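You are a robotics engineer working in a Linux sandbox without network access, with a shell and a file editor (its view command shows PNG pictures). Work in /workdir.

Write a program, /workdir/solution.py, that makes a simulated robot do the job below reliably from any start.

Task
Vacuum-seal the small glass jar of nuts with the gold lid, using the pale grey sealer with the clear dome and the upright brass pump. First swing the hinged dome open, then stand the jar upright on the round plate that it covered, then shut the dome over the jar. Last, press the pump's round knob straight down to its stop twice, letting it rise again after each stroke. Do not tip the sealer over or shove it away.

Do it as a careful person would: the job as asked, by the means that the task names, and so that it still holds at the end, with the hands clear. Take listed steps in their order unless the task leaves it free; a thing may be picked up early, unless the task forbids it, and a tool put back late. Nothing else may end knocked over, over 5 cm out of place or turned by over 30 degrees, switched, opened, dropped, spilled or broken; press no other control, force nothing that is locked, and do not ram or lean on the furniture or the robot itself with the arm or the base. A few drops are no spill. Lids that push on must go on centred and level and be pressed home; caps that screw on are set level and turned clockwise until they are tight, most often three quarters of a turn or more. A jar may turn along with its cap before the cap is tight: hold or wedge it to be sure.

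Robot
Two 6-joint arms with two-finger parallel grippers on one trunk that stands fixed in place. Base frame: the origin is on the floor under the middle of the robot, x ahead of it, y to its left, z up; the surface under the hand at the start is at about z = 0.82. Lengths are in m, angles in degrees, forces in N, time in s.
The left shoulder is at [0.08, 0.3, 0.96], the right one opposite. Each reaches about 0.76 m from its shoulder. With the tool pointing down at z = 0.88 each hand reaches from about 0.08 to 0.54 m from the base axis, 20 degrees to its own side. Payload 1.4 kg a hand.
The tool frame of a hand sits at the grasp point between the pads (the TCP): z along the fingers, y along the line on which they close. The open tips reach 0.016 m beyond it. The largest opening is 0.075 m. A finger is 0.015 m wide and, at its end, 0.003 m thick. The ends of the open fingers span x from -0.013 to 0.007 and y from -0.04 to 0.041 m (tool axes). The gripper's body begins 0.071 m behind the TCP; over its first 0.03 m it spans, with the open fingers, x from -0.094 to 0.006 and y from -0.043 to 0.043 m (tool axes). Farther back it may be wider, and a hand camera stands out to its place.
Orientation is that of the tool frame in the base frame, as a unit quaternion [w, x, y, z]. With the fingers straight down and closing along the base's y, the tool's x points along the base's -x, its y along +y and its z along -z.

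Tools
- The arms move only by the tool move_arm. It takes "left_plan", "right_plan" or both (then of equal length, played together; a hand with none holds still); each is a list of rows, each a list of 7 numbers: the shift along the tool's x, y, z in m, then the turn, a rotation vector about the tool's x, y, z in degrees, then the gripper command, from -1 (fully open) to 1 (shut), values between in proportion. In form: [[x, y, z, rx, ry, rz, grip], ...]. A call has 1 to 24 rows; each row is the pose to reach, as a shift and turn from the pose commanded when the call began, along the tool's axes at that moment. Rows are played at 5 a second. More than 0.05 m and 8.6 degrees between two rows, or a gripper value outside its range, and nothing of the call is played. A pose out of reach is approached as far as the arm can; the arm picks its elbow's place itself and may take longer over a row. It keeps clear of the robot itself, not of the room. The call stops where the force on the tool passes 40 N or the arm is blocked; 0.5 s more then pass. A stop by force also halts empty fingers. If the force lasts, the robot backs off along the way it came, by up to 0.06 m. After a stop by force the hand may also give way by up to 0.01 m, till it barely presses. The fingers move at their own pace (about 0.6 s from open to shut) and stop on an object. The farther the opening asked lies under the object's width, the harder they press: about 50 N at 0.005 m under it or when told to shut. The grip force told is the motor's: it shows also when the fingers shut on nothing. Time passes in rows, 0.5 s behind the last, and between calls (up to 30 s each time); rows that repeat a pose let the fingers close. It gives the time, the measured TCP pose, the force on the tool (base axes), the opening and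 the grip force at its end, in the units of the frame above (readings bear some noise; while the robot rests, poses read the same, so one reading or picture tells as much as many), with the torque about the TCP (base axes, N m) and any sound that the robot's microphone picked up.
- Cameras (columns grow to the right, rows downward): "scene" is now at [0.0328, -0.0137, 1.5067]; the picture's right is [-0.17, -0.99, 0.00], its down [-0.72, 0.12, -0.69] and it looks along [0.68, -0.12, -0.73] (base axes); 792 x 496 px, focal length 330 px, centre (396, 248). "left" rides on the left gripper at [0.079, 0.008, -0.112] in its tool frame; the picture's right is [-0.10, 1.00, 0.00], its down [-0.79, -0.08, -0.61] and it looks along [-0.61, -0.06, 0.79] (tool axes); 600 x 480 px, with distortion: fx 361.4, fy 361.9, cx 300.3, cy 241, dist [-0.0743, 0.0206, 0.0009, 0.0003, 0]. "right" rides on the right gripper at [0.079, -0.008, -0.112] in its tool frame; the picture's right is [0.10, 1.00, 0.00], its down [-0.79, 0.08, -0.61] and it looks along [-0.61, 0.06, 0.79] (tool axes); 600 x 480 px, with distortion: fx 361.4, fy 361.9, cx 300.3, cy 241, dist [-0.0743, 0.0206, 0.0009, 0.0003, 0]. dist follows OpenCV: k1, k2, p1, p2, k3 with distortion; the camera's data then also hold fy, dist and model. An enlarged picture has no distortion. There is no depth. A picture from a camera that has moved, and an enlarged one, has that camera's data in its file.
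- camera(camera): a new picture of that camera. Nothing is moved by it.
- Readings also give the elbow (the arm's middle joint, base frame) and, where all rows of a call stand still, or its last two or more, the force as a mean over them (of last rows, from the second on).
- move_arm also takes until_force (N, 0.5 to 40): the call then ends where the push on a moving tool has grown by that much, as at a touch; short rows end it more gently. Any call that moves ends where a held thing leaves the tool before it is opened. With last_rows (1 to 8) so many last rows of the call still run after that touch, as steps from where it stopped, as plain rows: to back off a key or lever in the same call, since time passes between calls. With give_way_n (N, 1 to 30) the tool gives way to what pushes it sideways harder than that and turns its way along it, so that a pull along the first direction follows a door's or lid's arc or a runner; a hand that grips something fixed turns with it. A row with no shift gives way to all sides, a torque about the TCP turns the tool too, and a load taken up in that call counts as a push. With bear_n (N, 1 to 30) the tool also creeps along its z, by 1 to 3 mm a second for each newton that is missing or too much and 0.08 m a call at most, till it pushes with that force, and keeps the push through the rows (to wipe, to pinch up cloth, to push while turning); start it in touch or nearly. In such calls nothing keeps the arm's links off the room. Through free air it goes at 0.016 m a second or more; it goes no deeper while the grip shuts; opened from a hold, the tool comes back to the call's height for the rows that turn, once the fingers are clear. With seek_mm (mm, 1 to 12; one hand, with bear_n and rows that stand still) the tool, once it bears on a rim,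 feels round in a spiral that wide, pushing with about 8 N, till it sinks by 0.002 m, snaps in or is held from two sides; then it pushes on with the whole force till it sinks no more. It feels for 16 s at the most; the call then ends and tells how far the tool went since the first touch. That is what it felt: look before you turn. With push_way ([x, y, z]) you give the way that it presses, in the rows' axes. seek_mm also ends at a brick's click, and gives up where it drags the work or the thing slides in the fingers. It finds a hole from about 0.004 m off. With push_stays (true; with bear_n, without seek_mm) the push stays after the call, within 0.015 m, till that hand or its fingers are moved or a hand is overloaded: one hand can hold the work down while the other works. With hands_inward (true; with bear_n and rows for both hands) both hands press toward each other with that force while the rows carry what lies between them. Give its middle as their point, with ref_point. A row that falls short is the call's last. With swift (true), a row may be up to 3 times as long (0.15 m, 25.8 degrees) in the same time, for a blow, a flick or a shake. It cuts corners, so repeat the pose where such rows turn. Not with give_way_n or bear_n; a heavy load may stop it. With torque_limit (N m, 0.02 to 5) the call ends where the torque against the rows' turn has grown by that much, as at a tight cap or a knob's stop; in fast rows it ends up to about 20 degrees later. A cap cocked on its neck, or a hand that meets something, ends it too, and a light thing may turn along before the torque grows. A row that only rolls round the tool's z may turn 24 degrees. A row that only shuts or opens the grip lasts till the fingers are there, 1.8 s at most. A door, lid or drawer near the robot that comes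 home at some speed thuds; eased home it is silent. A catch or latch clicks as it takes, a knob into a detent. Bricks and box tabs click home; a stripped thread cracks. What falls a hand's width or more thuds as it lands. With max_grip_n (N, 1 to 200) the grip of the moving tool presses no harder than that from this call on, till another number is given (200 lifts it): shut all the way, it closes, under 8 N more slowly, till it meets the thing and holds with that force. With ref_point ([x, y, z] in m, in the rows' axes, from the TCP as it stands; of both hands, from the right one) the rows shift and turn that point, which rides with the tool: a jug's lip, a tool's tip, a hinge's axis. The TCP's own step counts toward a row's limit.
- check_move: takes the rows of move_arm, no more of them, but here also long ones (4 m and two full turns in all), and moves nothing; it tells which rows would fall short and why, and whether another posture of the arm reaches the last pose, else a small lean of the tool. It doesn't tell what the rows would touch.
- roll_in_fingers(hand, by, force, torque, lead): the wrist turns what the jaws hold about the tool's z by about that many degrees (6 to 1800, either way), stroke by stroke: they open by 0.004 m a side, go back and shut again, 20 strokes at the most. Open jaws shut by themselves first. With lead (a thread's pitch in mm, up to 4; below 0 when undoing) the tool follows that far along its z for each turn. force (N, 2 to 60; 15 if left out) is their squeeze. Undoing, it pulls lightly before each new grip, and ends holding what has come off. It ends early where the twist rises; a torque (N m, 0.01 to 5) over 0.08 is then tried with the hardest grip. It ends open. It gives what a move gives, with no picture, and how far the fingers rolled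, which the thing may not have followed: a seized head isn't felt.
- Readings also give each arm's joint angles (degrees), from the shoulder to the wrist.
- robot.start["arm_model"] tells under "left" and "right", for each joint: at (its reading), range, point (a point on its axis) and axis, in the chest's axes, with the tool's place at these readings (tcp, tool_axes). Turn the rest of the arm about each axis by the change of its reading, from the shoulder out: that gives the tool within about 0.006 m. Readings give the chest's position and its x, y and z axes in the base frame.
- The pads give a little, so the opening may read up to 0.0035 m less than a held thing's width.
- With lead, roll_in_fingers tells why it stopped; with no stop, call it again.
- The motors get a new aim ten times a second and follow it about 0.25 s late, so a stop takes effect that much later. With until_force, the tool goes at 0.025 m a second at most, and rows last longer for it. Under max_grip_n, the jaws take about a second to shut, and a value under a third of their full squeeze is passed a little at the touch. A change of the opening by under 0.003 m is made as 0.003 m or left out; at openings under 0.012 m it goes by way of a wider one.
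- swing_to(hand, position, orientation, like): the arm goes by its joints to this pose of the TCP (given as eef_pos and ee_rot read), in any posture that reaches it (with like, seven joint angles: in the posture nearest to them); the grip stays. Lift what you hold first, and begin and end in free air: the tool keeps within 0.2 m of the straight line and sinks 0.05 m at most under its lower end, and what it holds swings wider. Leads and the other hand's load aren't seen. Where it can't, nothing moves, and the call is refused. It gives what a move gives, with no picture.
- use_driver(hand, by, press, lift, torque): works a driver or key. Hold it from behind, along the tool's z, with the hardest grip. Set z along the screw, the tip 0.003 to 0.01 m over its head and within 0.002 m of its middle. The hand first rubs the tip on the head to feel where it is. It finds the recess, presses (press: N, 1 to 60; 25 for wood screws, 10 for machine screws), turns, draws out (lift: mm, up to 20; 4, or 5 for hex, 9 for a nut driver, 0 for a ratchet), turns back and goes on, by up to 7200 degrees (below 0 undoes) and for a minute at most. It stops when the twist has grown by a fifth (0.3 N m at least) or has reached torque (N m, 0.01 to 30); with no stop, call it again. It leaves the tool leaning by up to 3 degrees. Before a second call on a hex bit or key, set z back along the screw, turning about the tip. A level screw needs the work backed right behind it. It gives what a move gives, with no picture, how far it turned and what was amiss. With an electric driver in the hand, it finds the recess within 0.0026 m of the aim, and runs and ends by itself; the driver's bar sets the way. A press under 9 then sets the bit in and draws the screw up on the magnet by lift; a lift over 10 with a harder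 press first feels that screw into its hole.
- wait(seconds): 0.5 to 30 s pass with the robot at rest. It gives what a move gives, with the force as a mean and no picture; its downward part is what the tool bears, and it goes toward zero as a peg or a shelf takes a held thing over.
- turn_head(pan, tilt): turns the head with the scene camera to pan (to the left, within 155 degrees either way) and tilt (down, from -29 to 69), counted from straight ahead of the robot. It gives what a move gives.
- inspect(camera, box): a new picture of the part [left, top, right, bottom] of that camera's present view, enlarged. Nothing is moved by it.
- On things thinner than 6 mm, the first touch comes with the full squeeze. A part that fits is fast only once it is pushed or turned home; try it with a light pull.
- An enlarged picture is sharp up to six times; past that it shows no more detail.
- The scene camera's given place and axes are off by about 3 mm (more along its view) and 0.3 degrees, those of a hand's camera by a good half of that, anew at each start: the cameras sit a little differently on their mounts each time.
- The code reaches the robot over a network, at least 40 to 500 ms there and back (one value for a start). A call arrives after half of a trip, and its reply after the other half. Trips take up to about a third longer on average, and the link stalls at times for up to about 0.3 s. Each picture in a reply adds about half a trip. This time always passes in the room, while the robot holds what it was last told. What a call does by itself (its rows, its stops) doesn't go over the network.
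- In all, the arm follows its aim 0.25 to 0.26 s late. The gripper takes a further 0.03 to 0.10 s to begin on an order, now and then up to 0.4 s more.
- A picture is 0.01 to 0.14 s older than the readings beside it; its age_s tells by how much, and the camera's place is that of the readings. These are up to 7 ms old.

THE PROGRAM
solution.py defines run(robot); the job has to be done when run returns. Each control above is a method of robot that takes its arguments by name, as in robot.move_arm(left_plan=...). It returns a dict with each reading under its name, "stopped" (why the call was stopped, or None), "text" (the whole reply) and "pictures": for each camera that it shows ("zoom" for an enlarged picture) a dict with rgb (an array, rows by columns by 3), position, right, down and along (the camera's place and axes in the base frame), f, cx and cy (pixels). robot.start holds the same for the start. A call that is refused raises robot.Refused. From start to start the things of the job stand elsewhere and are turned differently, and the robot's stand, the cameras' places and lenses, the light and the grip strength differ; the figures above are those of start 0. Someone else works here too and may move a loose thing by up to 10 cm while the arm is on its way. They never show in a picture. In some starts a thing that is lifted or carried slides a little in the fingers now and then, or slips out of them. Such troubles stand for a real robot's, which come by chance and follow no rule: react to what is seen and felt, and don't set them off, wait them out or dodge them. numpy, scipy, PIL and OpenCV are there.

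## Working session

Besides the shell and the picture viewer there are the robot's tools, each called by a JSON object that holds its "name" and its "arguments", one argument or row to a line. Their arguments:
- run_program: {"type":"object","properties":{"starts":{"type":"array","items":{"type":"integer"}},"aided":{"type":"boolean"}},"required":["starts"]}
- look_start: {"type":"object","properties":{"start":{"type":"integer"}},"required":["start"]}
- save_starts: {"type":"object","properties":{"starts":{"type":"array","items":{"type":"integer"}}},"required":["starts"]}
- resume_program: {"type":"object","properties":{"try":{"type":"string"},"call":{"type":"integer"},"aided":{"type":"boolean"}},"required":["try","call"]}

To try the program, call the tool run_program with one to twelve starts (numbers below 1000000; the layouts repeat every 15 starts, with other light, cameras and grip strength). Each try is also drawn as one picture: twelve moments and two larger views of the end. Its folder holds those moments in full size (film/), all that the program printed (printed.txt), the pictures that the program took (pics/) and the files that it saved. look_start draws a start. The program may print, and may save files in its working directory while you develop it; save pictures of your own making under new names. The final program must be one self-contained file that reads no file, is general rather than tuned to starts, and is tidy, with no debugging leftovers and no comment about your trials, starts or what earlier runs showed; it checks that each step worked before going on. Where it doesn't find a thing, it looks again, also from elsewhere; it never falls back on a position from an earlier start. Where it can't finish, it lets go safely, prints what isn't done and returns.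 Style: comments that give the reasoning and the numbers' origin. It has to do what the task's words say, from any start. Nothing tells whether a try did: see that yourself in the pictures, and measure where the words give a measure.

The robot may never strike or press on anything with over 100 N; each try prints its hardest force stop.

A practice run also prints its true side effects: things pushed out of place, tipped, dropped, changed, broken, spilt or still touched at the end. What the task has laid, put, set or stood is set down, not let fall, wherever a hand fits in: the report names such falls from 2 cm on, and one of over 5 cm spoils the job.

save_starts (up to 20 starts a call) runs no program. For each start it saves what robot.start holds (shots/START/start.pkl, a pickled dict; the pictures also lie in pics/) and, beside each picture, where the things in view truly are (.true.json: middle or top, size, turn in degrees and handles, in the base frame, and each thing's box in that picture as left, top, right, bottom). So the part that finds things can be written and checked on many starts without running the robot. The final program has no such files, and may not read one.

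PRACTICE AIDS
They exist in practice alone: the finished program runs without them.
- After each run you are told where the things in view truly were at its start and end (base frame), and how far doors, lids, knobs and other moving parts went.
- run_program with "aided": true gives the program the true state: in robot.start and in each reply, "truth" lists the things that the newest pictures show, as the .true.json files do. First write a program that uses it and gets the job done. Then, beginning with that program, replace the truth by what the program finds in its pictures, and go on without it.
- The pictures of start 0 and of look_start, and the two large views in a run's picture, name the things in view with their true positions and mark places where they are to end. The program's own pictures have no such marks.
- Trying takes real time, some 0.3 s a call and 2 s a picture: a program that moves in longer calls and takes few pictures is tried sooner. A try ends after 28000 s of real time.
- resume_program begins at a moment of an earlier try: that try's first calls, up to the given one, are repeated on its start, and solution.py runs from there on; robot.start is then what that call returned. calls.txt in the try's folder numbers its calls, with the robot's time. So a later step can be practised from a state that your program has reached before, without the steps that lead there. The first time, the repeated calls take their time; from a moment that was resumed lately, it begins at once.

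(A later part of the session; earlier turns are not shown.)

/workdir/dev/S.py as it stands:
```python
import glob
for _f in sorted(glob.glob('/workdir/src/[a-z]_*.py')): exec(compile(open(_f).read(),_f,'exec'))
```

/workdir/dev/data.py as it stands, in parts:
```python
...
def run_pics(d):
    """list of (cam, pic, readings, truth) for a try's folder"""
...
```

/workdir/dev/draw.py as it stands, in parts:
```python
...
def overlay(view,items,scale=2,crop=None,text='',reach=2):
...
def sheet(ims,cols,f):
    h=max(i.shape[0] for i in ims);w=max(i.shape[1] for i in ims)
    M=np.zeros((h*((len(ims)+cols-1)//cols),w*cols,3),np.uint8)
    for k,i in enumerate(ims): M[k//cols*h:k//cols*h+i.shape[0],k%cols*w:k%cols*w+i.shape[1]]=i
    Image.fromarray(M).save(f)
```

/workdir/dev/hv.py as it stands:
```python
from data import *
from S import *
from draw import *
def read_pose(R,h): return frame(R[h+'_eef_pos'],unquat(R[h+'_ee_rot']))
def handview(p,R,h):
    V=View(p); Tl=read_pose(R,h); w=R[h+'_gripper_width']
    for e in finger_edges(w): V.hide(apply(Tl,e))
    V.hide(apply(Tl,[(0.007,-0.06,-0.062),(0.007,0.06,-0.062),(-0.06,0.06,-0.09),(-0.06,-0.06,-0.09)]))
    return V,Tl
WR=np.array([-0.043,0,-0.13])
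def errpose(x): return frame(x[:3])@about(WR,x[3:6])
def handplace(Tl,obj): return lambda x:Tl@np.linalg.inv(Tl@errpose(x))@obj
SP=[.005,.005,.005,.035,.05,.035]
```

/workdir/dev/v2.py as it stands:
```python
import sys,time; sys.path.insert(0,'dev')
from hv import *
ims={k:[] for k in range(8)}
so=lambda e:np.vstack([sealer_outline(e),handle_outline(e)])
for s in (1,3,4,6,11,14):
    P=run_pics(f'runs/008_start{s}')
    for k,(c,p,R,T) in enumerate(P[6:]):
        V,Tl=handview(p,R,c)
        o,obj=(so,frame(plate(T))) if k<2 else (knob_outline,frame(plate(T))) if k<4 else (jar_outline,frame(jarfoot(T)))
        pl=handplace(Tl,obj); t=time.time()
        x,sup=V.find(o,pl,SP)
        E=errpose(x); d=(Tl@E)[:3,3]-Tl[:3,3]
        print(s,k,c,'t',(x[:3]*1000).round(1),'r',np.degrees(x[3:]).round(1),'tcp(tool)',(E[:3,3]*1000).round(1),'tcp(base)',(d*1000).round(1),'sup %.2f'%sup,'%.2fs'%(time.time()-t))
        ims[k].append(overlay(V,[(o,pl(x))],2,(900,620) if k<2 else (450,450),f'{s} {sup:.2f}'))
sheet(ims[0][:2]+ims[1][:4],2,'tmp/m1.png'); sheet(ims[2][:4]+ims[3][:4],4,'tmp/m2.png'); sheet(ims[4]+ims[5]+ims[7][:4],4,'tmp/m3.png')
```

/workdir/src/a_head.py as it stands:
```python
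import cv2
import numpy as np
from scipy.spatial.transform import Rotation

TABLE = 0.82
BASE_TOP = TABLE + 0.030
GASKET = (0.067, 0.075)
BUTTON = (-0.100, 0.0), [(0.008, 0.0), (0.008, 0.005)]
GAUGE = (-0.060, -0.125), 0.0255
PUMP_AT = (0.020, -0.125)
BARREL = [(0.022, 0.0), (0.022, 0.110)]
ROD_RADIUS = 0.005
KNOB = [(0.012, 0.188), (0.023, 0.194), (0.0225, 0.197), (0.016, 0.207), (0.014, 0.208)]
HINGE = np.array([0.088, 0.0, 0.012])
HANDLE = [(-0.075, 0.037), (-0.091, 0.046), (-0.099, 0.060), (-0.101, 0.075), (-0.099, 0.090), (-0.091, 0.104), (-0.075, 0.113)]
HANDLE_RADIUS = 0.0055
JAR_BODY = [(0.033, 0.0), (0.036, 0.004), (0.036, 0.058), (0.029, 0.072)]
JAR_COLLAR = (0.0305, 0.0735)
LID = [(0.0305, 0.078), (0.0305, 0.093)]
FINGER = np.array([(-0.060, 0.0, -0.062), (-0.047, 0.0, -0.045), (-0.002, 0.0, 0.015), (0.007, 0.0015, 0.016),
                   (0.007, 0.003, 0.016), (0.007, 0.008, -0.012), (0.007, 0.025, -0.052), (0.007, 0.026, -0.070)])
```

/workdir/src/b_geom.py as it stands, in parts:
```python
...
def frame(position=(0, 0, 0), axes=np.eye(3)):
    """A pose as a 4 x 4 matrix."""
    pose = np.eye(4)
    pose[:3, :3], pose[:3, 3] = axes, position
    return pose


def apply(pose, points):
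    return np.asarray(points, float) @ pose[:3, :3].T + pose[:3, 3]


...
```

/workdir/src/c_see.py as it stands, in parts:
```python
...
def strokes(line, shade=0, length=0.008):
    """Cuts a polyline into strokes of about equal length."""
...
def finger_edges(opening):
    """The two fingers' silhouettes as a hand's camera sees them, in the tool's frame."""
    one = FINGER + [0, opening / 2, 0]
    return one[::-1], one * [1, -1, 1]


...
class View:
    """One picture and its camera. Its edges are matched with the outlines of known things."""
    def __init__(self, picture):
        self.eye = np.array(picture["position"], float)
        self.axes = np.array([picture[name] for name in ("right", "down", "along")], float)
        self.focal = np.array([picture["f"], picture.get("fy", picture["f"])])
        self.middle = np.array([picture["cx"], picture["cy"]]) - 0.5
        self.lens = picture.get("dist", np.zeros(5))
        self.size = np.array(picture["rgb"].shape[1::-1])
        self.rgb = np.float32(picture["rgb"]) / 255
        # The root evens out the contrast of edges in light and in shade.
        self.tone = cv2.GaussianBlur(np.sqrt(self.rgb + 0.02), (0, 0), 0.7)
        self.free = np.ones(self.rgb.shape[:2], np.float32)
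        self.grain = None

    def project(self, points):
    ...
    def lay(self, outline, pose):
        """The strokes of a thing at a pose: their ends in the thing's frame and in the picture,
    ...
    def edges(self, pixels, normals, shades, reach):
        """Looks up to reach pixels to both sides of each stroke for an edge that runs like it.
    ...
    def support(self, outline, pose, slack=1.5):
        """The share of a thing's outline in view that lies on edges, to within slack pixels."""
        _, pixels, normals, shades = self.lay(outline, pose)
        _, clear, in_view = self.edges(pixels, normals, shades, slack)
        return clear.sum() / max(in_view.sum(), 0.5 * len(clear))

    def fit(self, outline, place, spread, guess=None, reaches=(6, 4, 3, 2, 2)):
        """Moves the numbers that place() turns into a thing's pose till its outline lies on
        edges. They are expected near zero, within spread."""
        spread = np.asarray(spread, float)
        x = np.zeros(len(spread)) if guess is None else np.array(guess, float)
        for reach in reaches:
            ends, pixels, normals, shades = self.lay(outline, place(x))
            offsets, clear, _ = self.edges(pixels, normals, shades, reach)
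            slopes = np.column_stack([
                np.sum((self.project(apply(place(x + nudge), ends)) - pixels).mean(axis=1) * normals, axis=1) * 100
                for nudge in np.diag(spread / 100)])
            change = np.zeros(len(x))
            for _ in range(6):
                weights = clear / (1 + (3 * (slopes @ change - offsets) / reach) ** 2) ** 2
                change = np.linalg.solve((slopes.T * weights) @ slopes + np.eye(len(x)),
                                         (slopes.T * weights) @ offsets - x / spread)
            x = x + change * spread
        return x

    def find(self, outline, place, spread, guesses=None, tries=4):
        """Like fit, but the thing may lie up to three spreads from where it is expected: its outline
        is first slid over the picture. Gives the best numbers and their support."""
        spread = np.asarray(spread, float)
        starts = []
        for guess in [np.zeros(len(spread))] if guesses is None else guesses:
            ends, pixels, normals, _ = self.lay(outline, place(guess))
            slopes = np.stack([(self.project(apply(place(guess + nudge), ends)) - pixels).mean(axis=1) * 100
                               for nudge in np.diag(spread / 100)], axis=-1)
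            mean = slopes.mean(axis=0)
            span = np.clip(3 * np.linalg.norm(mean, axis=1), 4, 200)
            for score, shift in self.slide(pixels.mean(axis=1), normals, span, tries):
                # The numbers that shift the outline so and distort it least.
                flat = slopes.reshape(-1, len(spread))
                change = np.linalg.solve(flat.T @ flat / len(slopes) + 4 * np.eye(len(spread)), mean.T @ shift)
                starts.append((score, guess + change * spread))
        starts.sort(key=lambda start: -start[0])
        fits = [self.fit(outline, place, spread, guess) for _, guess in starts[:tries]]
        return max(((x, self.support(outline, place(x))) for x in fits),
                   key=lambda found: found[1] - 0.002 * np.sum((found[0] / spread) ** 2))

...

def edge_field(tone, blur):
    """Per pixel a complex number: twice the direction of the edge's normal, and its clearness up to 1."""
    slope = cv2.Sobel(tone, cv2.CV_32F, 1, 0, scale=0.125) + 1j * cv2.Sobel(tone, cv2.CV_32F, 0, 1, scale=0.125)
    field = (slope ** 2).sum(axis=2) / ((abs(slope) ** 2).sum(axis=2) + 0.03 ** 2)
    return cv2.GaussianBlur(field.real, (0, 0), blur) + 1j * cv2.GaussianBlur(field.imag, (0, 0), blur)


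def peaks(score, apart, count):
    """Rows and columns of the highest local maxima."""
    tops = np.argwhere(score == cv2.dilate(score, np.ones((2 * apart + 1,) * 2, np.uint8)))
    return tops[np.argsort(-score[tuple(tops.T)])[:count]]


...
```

View /workdir/tmp/m1.png

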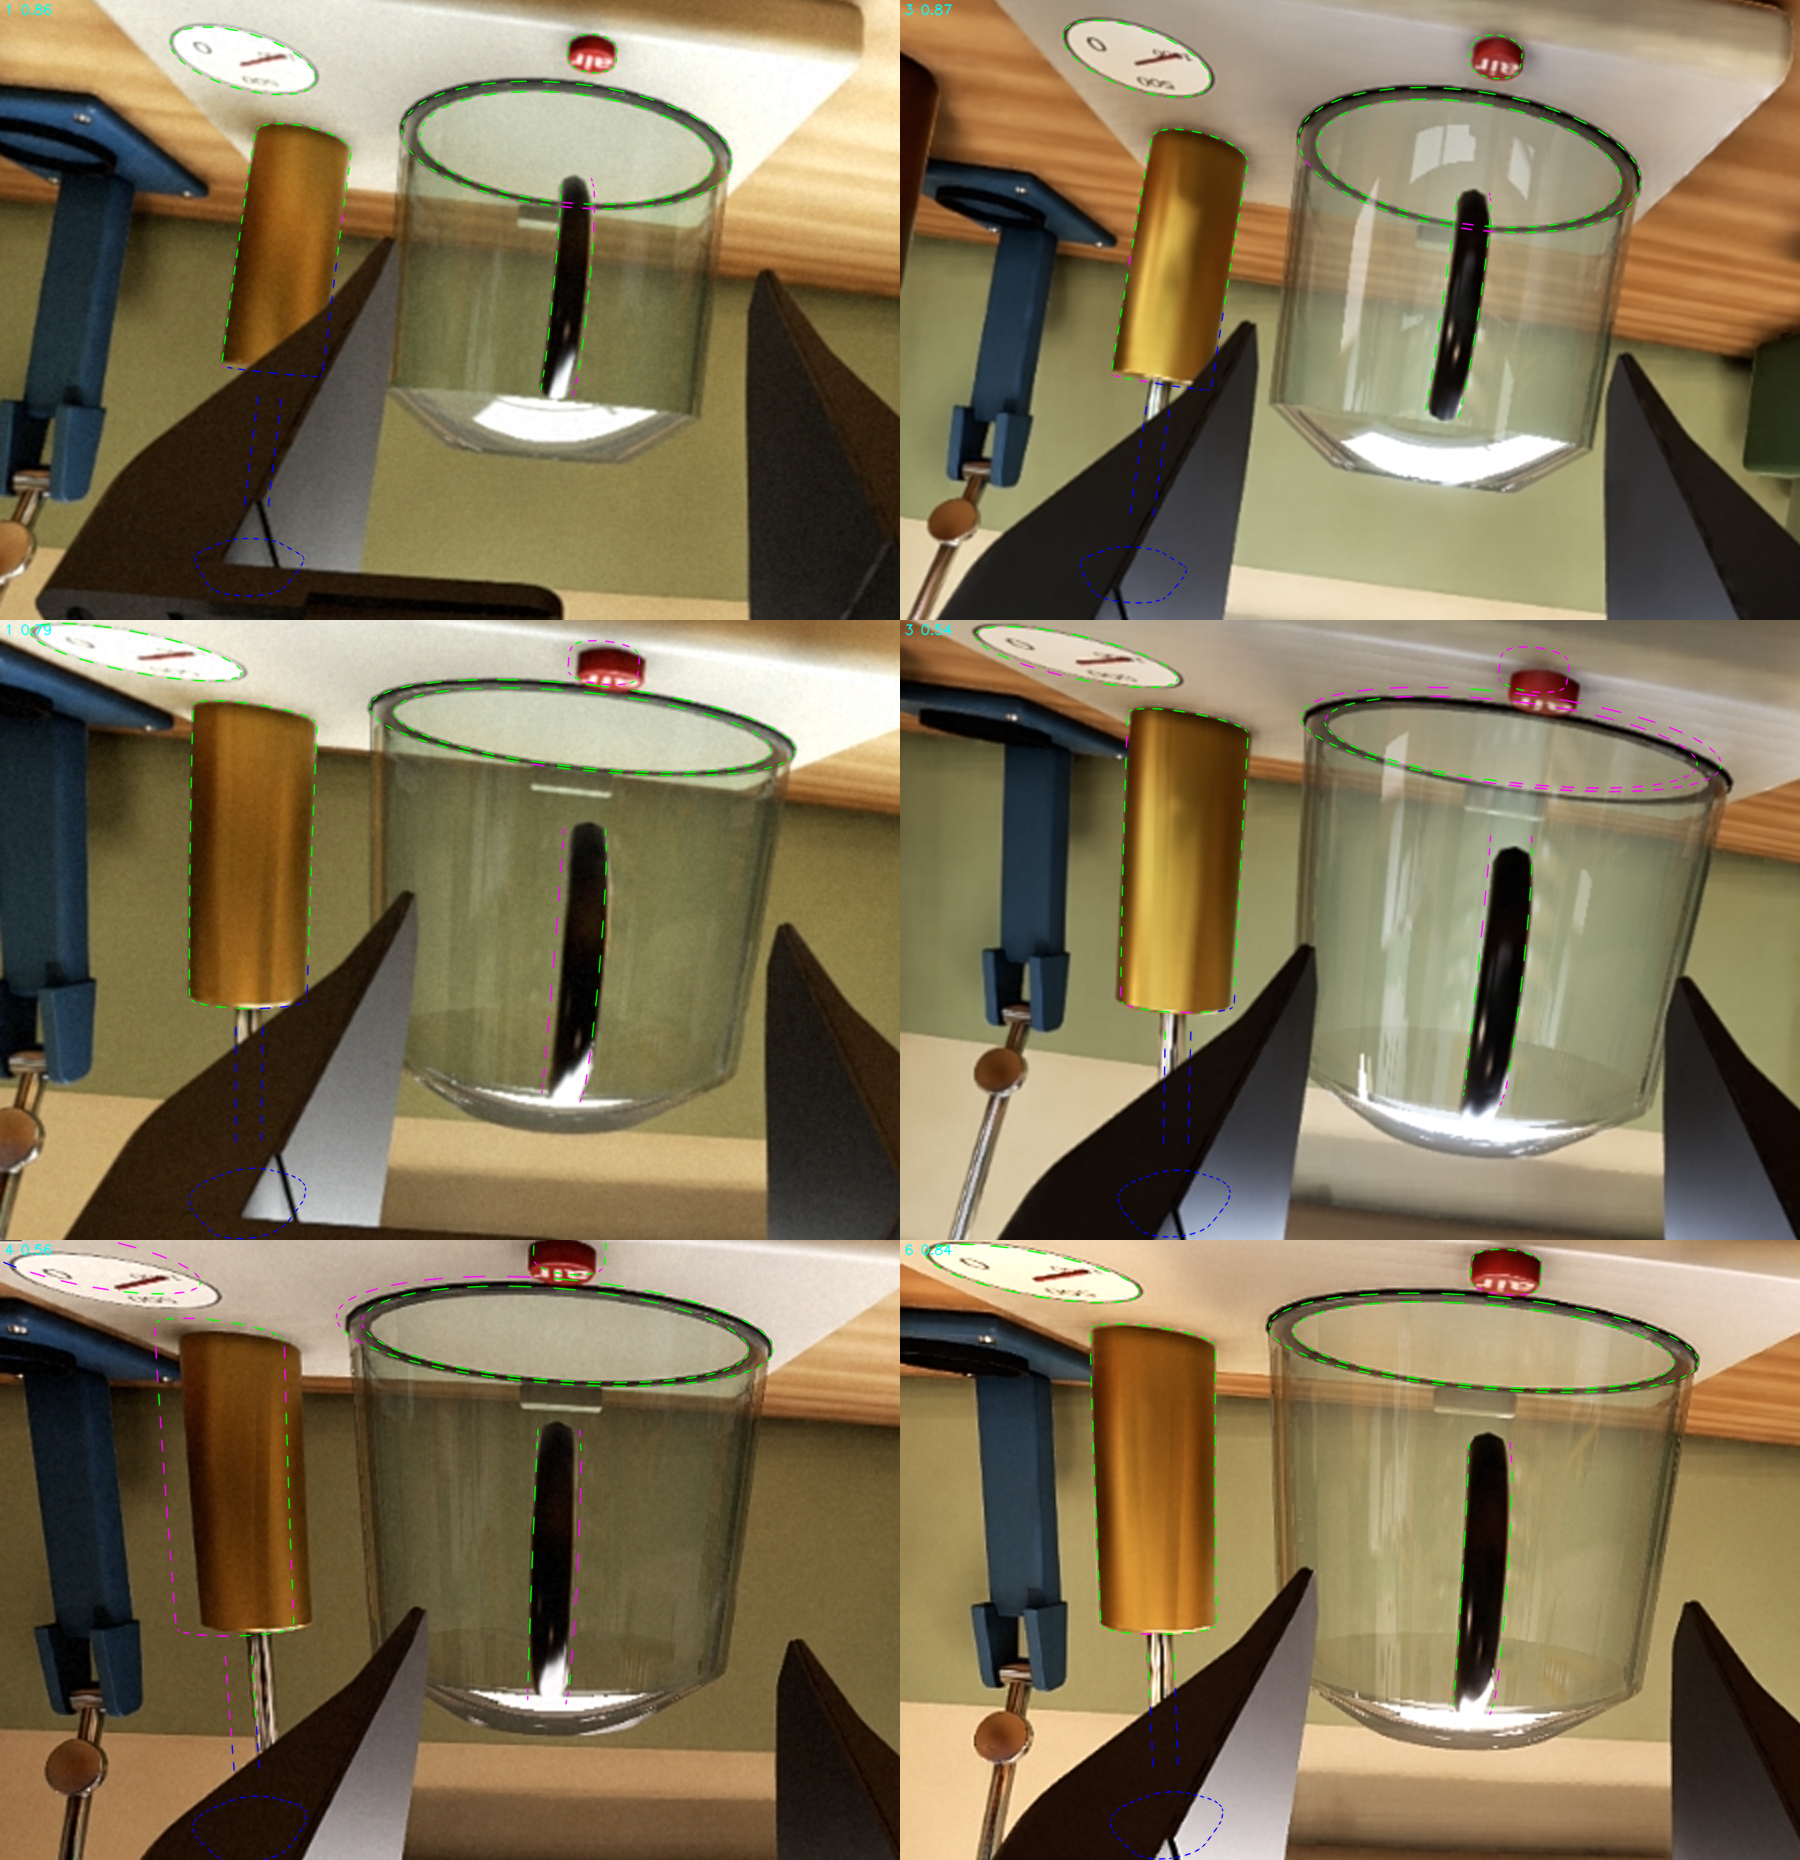

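```bash
cd /workdir; python3 - <<'E'
s=open('src/c_see.py').read()
i=s.index('    def find('); j=s.index('def edge_field')
s=s[:i]+'''    def starts(self, outline, place, spread, guess, count):
        """Likely numbers within three spreads of a guess. The outline is slid over the picture's
        edges, in steps of size and slant that are small enough for the blur of those edges."""
        ends, pixels, normals, _ = self.lay(outline, place(guess))
        slopes = np.stack([(self.project(apply(place(guess + nudge), ends)) - pixels).mean(axis=1) * 100
                           for nudge in np.diag(spread / 100)], axis=-1)
        shifting = slopes.mean(axis=0)
        by_shift = np.linalg.pinv(shifting, 1e-3)
        warping = slopes @ (np.eye(len(spread)) - by_shift @ shifting)
        _, sizes, modes = np.linalg.svd(np.einsum("sp,spn->sn", normals, warping) / np.sqrt(len(slopes)), False)
        counts = np.minimum(np.round(2.5 * sizes / 2.5), 5).astype(int)
        steps = [np.linspace(-2.5, 2.5, 2 * n + 1) if n else [0.0] for n in counts[:2]]
        span = np.int32(np.clip(3 * np.linalg.norm(shifting, axis=1), 4, 200) / 2)
        field = np.pad(edge_field(self.tone, 2.0) * self.free, ((0, 0), (0, 0)))[::2, ::2]
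        field = np.pad(field, ((2 * span[1],) * 2, (2 * span[0],) * 2))
        found = []
        for amounts in itertools.product(*steps):
            warp = np.array(amounts) @ modes[:len(amounts)]
            score = slide(field, (pixels.mean(axis=1) + warping @ warp) / 2 + 2 * span, normals, span)
            for v, u in peaks(score, 3, count):
                change = warp + by_shift @ (2 * (np.array([u, v]) - span) - shifting @ warp)
                found.append((score[v, u] - 0.002 * change @ change, change, 2 * np.array([u, v])))
        found.sort(key=lambda entry: -entry[0])
        best = []
        for entry in found:
            if len(best) < count and sum(np.linalg.norm(entry[2] - other[2]) < 8 for other in best) < 2:
                best.append(entry)
        return [guess + change * spread for _, change, _ in best]

    def find(self, outline, place, spread):
        """Like fit, but searches all that lies within three spreads. Gives the numbers and their support."""
        spread = np.asarray(spread, float)

        def worth(x):
            return self.support(outline, place(x)) - 0.002 * np.sum((x / spread) ** 2)

        best = np.zeros(len(spread))
        # The second round makes up for the perspective that a long slide leaves out.
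        for share, count in ((1.0, 8), (0.5, 3)):
            fits = [self.fit(outline, place, spread, x) for x in self.starts(outline, place, share * spread, best, count)]
            best = max(fits + [best], key=worth)
        return best, self.support(outline, place(best))


def slide(field, spots, normals, span):
    """How well spots with these normals lie on the edges of a field, for each shift within span."""
    wide, high = span
    score = np.zeros((2 * high + 1, 2 * wide + 1), np.complex64)
    for (u, v), (nu, nv) in zip(np.int32(np.round(spots)), normals):
        if wide <= u < field.shape[1] - wide and high <= v < field.shape[0] - high:
            score += field[v - high:v + high + 1, u - wide:u + wide + 1] * np.complex64(nu - 1j * nv) ** 2
    return score.real / len(spots)


'''+s[j:]
s=s.replace("np.pad(edge_field(self.tone, 2.0) * self.free, ((0, 0), (0, 0)))[::2, ::2]","(edge_field(self.tone, 2.0) * self.free)[::2, ::2]").replace("        self.grain = None\n","")
s=s.replace("reaches=(6, 4, 3, 2, 2)","reaches=(8, 6, 4, 3, 2, 2)")
open('src/c_see.py','w').write(s)
s=open('src/a_head.py').read()
s='import itertools\n\n'+s
open('src/a_head.py','w').write(s)
E
sed -i 's/^SP=.*/SP=[.006,.006,.006,.035,.05,.035]/' dev/hv.py
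python3 dev/v2.py | cut -c1-200 | awk '{print}' | sed 's/tcp(base).*sup/sup/'
```

```text
1 0 right t [ 1.1 -6.9 10.7] r [-0.6  3.3 -1.4] tcp(tool) [ 8.4 -6.7  8. ] sup 0.86 0.38s
1 1 right t [ 4.6 -6.7  9.7] r [-1.4  2.9 -2.1] tcp(tool) [11.2 -5.3  7.3] sup 0.80 0.39s
1 2 right t [ 8.3 -0.8  5.9] r [0.2 1.7 0.1] tcp(tool) [12.2 -1.1  4.5] sup 0.92 0.15s
1 3 right t [ 7.6 -1.9  5.4] r [ 0.5  1.4 -0.3] tcp(tool) [10.6 -3.2  4.3] sup 0.72 0.18s
1 4 right t [ 4.5 -2.  -0.7] r [0.1 4.3 0.8] tcp(tool) [14.2 -1.6 -4.3] sup 0.89 0.20s
1 5 right t [ 7.9 -4.3  0.3] r [0.8 4.1 1. ] tcp(tool) [17.  -5.2 -3.1] sup 0.80 0.20s
1 6 left t [-0.2  2.2 -2. ] r [-0.8  0.  -0.2] tcp(tool) [-0.2  3.8 -2. ] sup 0.85 0.19s
1 7 left t [-3.3  1.7 -0.9] r [-0.8  0.7 -0. ] tcp(tool) [-1.7  3.5 -1.4] sup 0.83 0.19s
3 0 right t [ 1.6 -0.4  7.2] r [ 2.8 -0.6 -2.8] tcp(tool) [ 0.1 -8.9  7.5] sup 0.88 0.38s
3 1 right t [ 1.7 -0.8  2.3] r [ 1.6  0.7 -3.4] tcp(tool) [ 3.1 -7.   1.7] sup 0.82 0.38s
3 2 right t [ 7.6 -0.1  2.8] r [ 0.4  1.7 -1.6] tcp(tool) [11.4 -2.2  1.5] sup 0.93 0.15s
3 3 right t [6.4 0.7 1.6] r [ 0.2  2.1 -1.5] tcp(tool) [11.2 -0.8 -0.1] sup 0.74 0.17s
3 4 right t [4.5 0.3 1.5] r [ 1.9  3.3 -2.6] tcp(tool) [11.8 -6.1 -1.3] sup 0.87 0.20s
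3 5 right t [ 8.9 -0.9  2.7] r [ 1.8  2.5 -1.7] tcp(tool) [14.4 -6.2  0.6] sup 0.81 0.19s
3 6 left t [-1.8 -2.6 -3. ] r [-0.6  3.2  1.7] tcp(tool) [ 5.4  0.1 -5.6] sup 0.82 0.20s
3 7 left t [ 0.4 -3.9 -1.2] r [-1.2  2.9  2.4] tcp(tool) [ 6.8  0.8 -3.6] sup 0.84 0.18s
4 0 right t [  6.5   1.6 -14.3] r [-1.6 -3.3  1.3] tcp(tool) [ -1.2   6.3 -12.1] sup 0.85 0.37s
4 1 right t [  0.1   1.6 -18.7] r [-1.2 -2.9  1.9] tcp(tool) [ -6.7   5.6 -16.7] sup 0.83 0.40s
4 2 right t [-10.6   1.6 -12.1] r [-0.4 -3.4 -0.5] tcp(tool) [-18.4   2.1  -9.7] sup 0.71 0.16s
4 3 right t [-14.4   3.  -15.5] r [-0.3 -1.3 -1.2] tcp(tool) [-17.3   2.9 -14.6] sup 0.76 0.17s
4 4 right t [-1.8  8.8 -9.8] r [-1.4 -3.3 -2.8] tcp(tool) [-9.3 10.  -7.6] sup 0.84 0.20s
4 5 right t [ -2.7   7.1 -10.4] r [-1.8 -2.7 -0.9] tcp(tool) [-8.8 10.5 -8.6] sup 0.80 0.19s
6 0 right t [ 0.7 -1.6 -0.3] r [-1.1 -0.5  0. ] tcp(tool) [-0.6  1.   0.1] sup 0.85 0.37s
6 1 right t [ 0.2 -2.1 -3. ] r [-1.4 -0.8 -0.4] tcp(tool) [-1.7  0.9 -2.4] sup 0.84 0.40s
6 2 right t [-6.3  1.4 -2.9] r [-0.3 -0.6 -0.4] tcp(tool) [-7.6  1.8 -2.4] sup 0.91 0.15s
6 3 right t [-6.2  0.9 -2.7] r [-0.1 -0.6 -0.1] tcp(tool) [-7.5  1.1 -2.2] sup 0.83 0.18s
6 4 right t [-3.9  3.3 -6.1] r [-0.4  0.8 -1.4] tcp(tool) [-2.1  3.  -6.7] sup 0.86 0.21s
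6 5 right t [ 0.9  2.6 -5.5] r [-0.7  0.1 -0.2] tcp(tool) [ 1.1  3.9 -5.6] sup 0.81 0.19s
6 6 left t [-12.7  -1.3  -6.7] r [ 2.9 -1.  -2.3] tcp(tool) [-15.   -9.6  -6.2] sup 0.76 0.20s
6 7 left t [  1.   -2.7 -15.8] r [ 3.1 -3.1 -2.5] tcp(tool) [ -6.3 -11.5 -13.9] sup 0.80 0.20s
11 0 right t [ 0.9  5.4 -4.6] r [ 0.2 -2.2  0.1] tcp(tool) [-4.2  5.1 -3. ] sup 0.85 0.37s
11 1 right t [-4.1  5.1 -8.8] r [ 0.3 -1.6  0. ] tcp(tool) [-7.8  4.4 -7.7] sup 0.81 0.42s
11 2 right t [-5.9  0.8 -5.1] r [-0.2 -3.6 -0.3] tcp(tool) [-14.1   1.1  -2.7] sup 0.63 0.16s
11 3 right t [-11.3   2.7  -6.9] r [-0.4 -1.3 -0.7] tcp(tool) [-14.3   3.2  -5.9] sup 0.83 0.17s
11 4 right t [-1.1  5.  -2.2] r [-0.5 -2.2 -2.7] tcp(tool) [-6.1  4.2 -0.6] sup 0.80 0.21s
11 5 right t [ 0.4  5.6 -7.3] r [-0.3 -1.4 -2.4] tcp(tool) [-2.8  4.6 -6.3] sup 0.79 0.20s
11 6 left t [ 0.8  3.2 -9. ] r [ 0.5 -2.2 -2. ] tcp(tool) [-4.2  0.7 -7.5] sup 0.81 0.21s
11 7 left t [  0.4   4.2 -12.6] r [ 1.  -1.5 -2.3] tcp(tool) [ -3.    0.4 -11.6] sup 0.82 0.20s
14 0 right t [ 2.6  0.6 -5.8] r [-1.  -1.3  0.3] tcp(tool) [-0.4  3.2 -4.8] sup 0.91 0.38s
14 1 right t [ 1.1 -1.6 -8.1] r [-1.4 -1.5  0.2] tcp(tool) [-2.3  1.8 -7.1] sup 0.86 0.40s
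14 2 right t [-4.   2.  -6.8] r [-0.4 -1.8 -0.7] tcp(tool) [-8.1  2.4 -5.6] sup 0.80 0.15s
14 3 right t [-8.2  1.3 -6.5] r [-0.2 -0.1 -0.2] tcp(tool) [-8.5  1.5 -6.4] sup 0.86 0.18s
14 4 right t [  0.2   4.6 -10.8] r [-0.8 -0.3 -1.3] tcp(tool) [ -0.5   5.5 -10.5] sup 0.89 0.21s
14 5 right t [ 3.5  3.8 -9.8] r [-0.6 -0.5 -0.7] tcp(tool) [ 2.4  4.8 -9.4] sup 0.82 0.20s
14 6 left t [-3.2 -1.5  4.9] r [-0.9  3.6  1.7] tcp(tool) [4.8 1.9 1.9] sup 0.83 0.21s
14 7 left t [ 4.2 -1.6  4. ] r [-1.2  2.   1.7] tcp(tool) [8.8 2.4 2.3] sup 0.82 0.20s
```

View /workdir/tmp/m3.png

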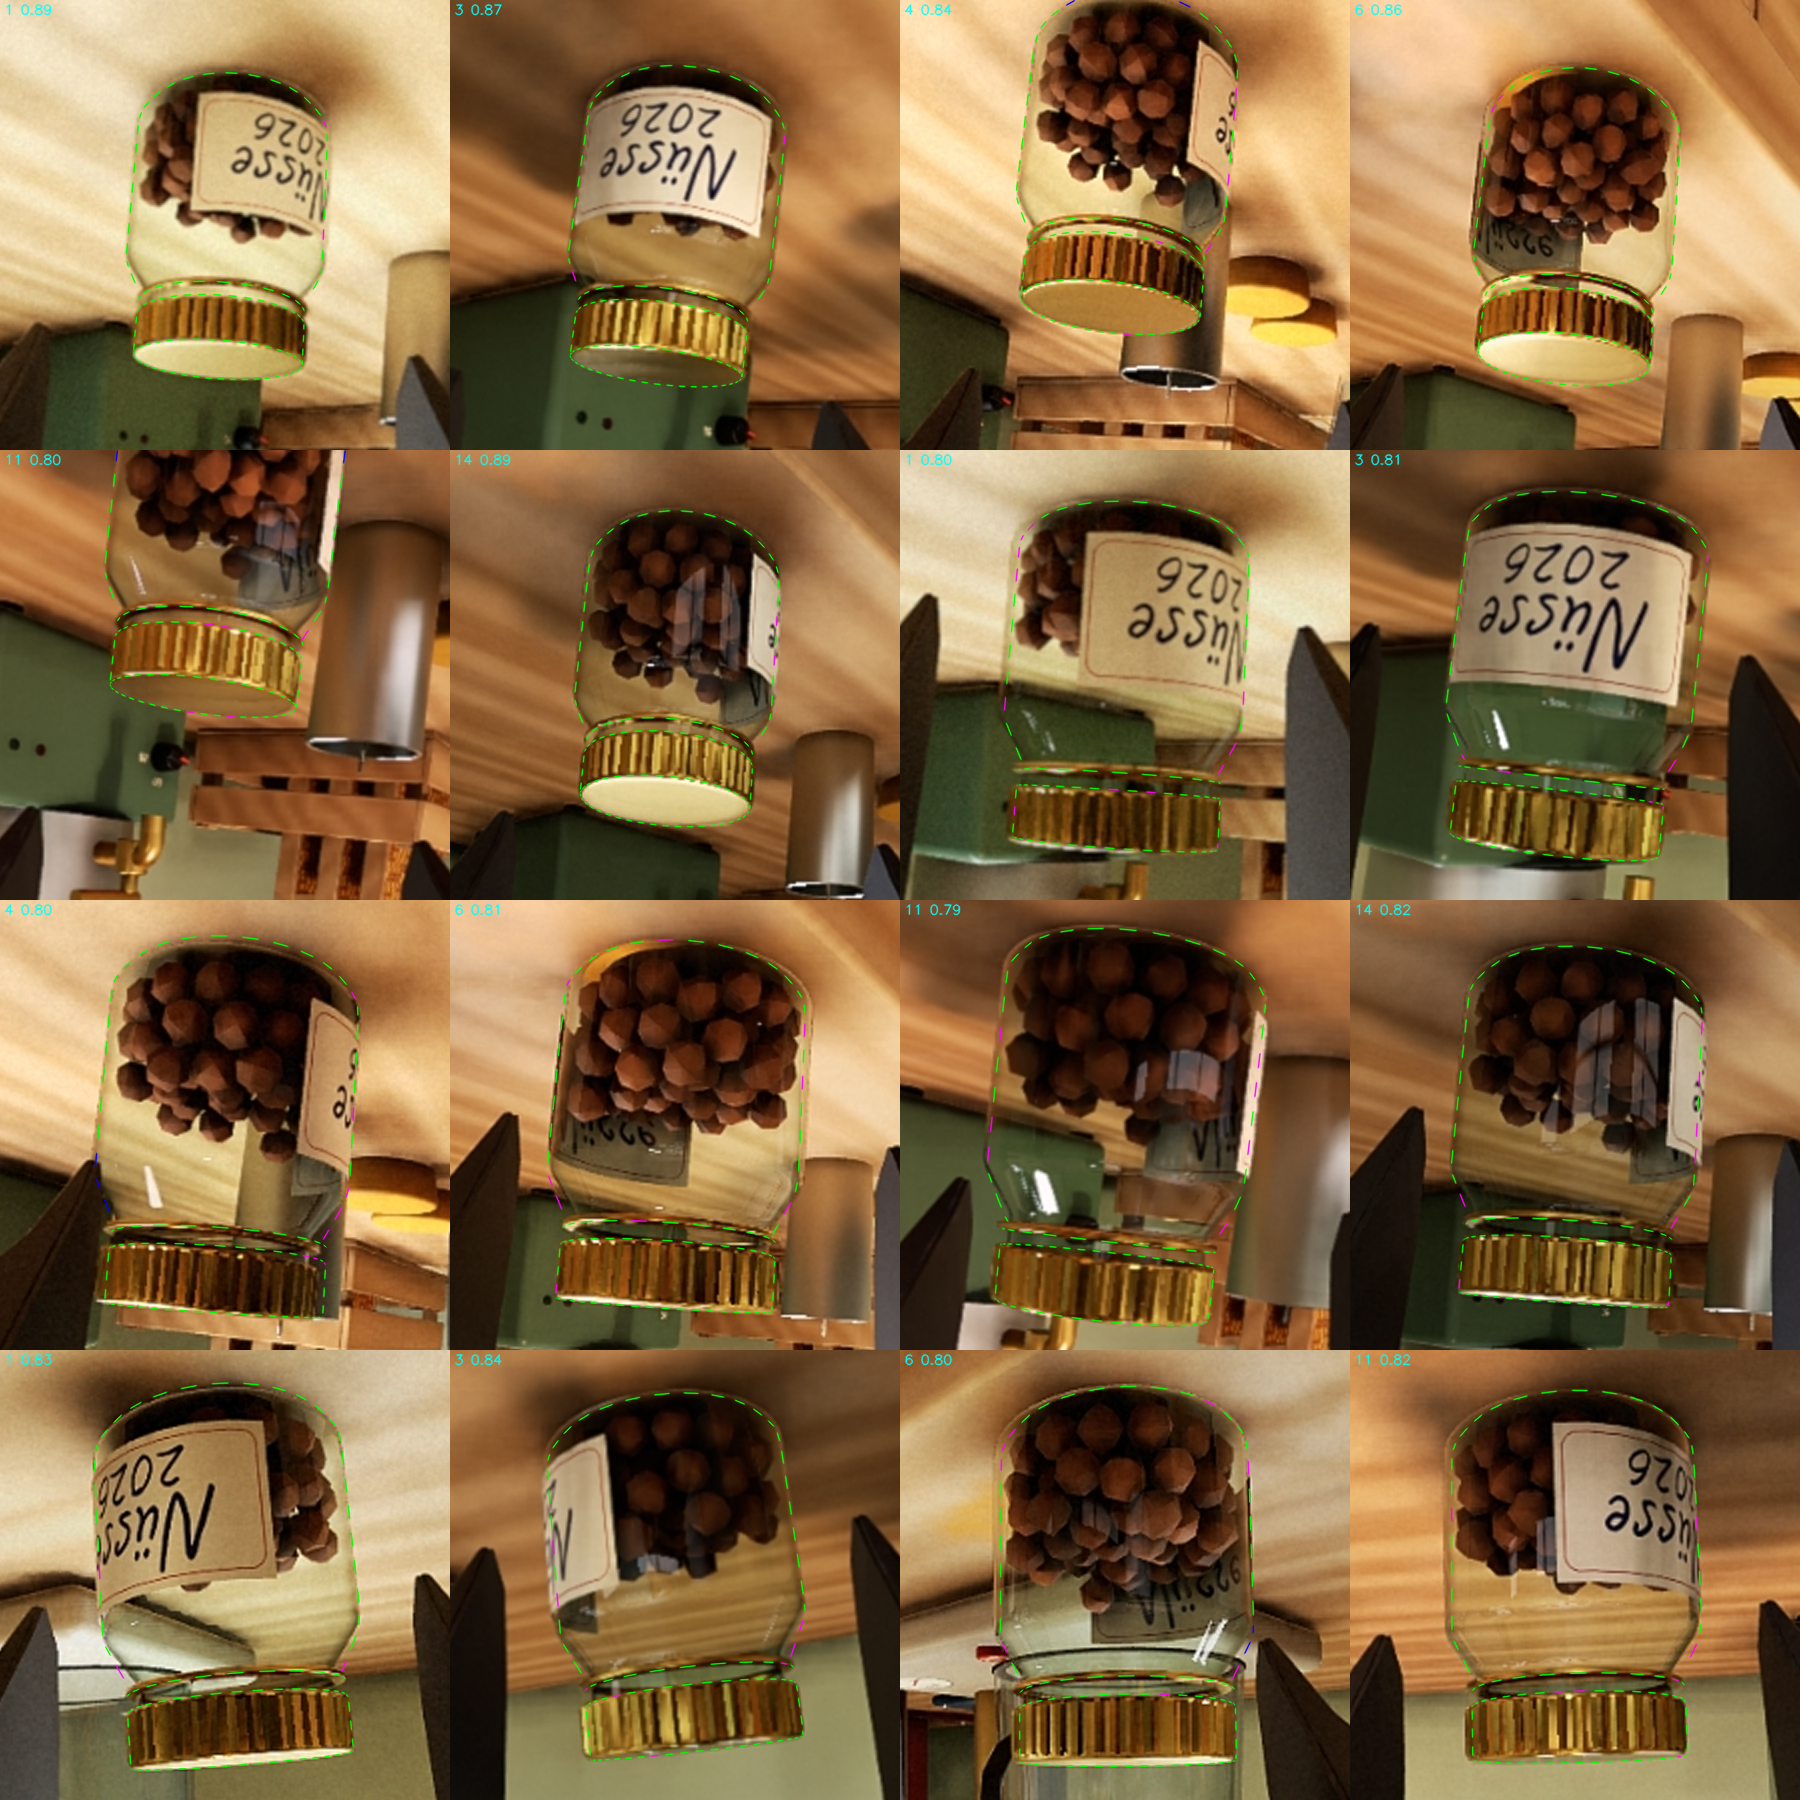

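```bash
cd /workdir; cat > dev/v3.py <<'E'
import sys,time; sys.path.insert(0,'dev')
from hv import *
import S
def fo(w):
    def o(eye):
        e=finger_edges(w)
        return np.vstack([strokes(l[a:b],0,0.005) for l in e for a,b in ((0,8),)])
    return o
def sel(w):
    def o(eye):
        r=[]
        for sgn in(1,-1):
            L=(S.FINGER+[0,w/2,0])*[1,sgn,1]
            inner=np.array([L[2]+(L[1]-L[2])*0.7,L[2]])
            r+=[strokes(inner,0,0.005),strokes(L[2:4],0,0.005),strokes(L[3:5],0,0.005),strokes(L[4:6],0,0.005),strokes(L[5:7],0,0.005)]
        return np.vstack(r)
    return o
ims=[];res={'left':[],'right':[]}
for s in (1,3,4,6,11,14):
    P=run_pics(f'runs/008_start{s}')
    for h in('right','left'):
        line=[];cams=[]
        for c,p,R,T in P:
            if c!=h or R[h+'_gripper_width']<0.07: continue
            V=View(p); Tl=read_pose(R,h); o=sel(0.075)
            place=lambda x:Tl@frame(x)
            x,sup=V.find(o,place,[.0015,.0015,.0015])
            cam=apply(np.linalg.inv(Tl),V.eye)
            line.append(f'{((cam-x)*1000).round(1)} {sup:.2f}'); cams.append((cam*1000).round(1))
            _,px,n,sh=V.lay(o,place(x)); off,cl,_=V.edges(px,n,sh,3); res[h].append(np.where(cl>0.5,off,np.nan))
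            if s in(1,4): ims.append(overlay(V,[(o,place(x))],3,(1800,600)))
        print(s,h,*line); print('    given',*cams)
for h in res: print(h,np.nanmedian(res[h],0).round(1))
sheet([ims[1],ims[5],ims[9]],1,'tmp/m1.png')
E
python3 dev/v3.py
```

```text
1 right [  81.3   -7.2 -112.5] 0.75 [  81.2   -7.2 -112.8] 0.71 [  81.    -7.3 -112.3] 0.71 [  81.1   -7.5 -112.5] 0.70 [  81.2   -7.3 -112.8] 0.72
    given [  78.2   -7.9 -111.4] [  79.    -7.5 -111.3] [  79.    -7.8 -111.1] [  79.    -8.8 -111.6] [  79.    -8.3 -111.7]
1 left [  79.2    8.6 -113. ] 0.97 [  79.2    8.5 -112.9] 0.80 [  79.3    8.6 -113.1] 0.93
    given [  78.9    7.6 -111.5] [  79.3    7.  -111.9] [  79.5    8.1 -111.7]
3 right [  82.7   -6.7 -113.7] 0.85 [  83.1   -7.1 -114.2] 0.98 [  83.1   -6.8 -114.1] 0.97 [  82.7   -7.  -113. ] 0.77 [  82.6   -6.9 -112.9] 0.78
    given [  79.6   -6.4 -112. ] [  80.2   -7.  -112.4] [  79.7   -6.8 -112.9] [  79.1   -6.6 -112. ] [  79.3   -6.6 -111.8]
3 left [  79.5    7.5 -112.6] 0.63 [  79.5    7.6 -112.9] 0.66 [  79.7    7.8 -112.4] 0.65
    given [  79.4    8.  -111.3] [  79.9    8.2 -111.2] [  80.3    8.1 -111. ]
4 right [  81.1   -9.3 -112.8] 0.76 [  81.2   -9.7 -112.7] 0.74 [  81.2   -9.6 -113. ] 0.75 [  81.2   -9.7 -113.1] 0.76 [  81.2   -9.8 -113. ] 0.71
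    given [  78.3   -7.6 -111.7] [  78.9   -7.9 -111.4] [  79.    -8.1 -111.6] [  79.3   -8.2 -112. ] [  79.    -8.6 -111.9]
4 left [  81.2    8.6 -113.5] 0.97
    given [  79.2    7.4 -111.9]
6 right [  79.8   -7.6 -113. ] 0.94 [  79.9   -7.4 -114.1] 0.92 [  79.8   -7.6 -113.4] 0.94 [  79.8   -7.3 -112.4] 0.87 [  79.9   -7.3 -112.6] 0.90
    given [  79.9   -8.2 -111.7] [  80.9   -8.4 -112.6] [  80.    -7.9 -112.9] [  79.8   -7.3 -112.4] [  79.9   -7.3 -112.6]
6 left [  80.7    7.2 -112.4] 0.96 [  80.9    7.  -113.1] 0.95 [  80.9    7.  -112.9] 0.92
    given [  79.2    7.9 -111.7] [  79.4    8.  -112.2] [  79.3    7.8 -112.1]
11 right [  78.4   -7.8 -113.1] 0.93 [  78.2   -8.  -113. ] 0.98 [  78.4   -7.9 -113.1] 0.97 [  78.2   -8.1 -112.7] 0.98 [  78.3   -8.  -112.8] 0.98
    given [  79.1   -6.7 -111.8] [  79.5   -6.8 -112.2] [  79.3   -6.8 -112.1] [  79.5   -7.3 -111.6] [  79.2   -7.4 -111.5]
11 left [  79.7    8.3 -113.4] 0.91 [  79.7    8.1 -113.6] 0.97 [  79.6    8.  -113.6] 0.97
    given [  78.6    7.8 -111.7] [  79.1    7.5 -111.7] [  79.3    7.5 -111.8]
14 right [  80.    -7.6 -113.8] 0.75 [  80.    -7.9 -113.3] 0.69 [  80.1   -7.8 -113.8] 0.74 [  80.2   -7.6 -113.7] 0.66 [  80.1   -7.6 -113.7] 0.69
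    given [  78.3   -8.1 -111.8] [  79.2   -8.1 -111.4] [  79.3   -8.3 -111.5] [  79.3   -8.7 -111.8] [  79.1   -8.6 -112.2]
14 left [  78.2    6.2 -111.6] 0.94 [  78.4    6.  -111.9] 0.92 [  78.3    6.  -112. ] 0.93
    given [  79.3    7.5 -111.3] [  79.2    7.6 -112.1] [  79.4    7.5 -112.3]
left [-1.3 -0.8 -0.5 -0.1  0.3  0.6  0.6  0.5  0.4  0.   0.2  1.1 -1.  -0.1  0.  -0.  -0.   0.   0.1  0.2  0.1 -0.   0.   0.   0.  -0.  -0.2 -1.3 -0.2 -0.4 -0.6 -0.7 -1.  -1.  -0.9 -0.5 -0.3  0.3  0.8
 -0.2  1.4  0.1 -0.  -0.1 -0.2 -0.  -0.2 -0.2 -0.1 -0.1 -0.1 -0.   0.1  0.1  0.1  0.2]
right [ 1.   1.9  1.8  1.4  1.4  1.6  1.6  1.7  1.9  1.5  1.4  1.2  0.1 -0.2 -0.3 -0.2 -0.3 -0.3 -0.1  0.2  0.1  0.1  0.1  0.   0.  -0.  -0.  -0.1  0.4  0.1 -0.3 -0.5 -0.9 -1.  -1.3 -1.1 -0.6 -0.3 -0.9
 -1.2 -0.1  0.1  0.2  0.1  0.2  0.2  0.  -0.2 -0.2 -0.2 -0.1 -0.1 -0.   0.   0.2  1.8]
```

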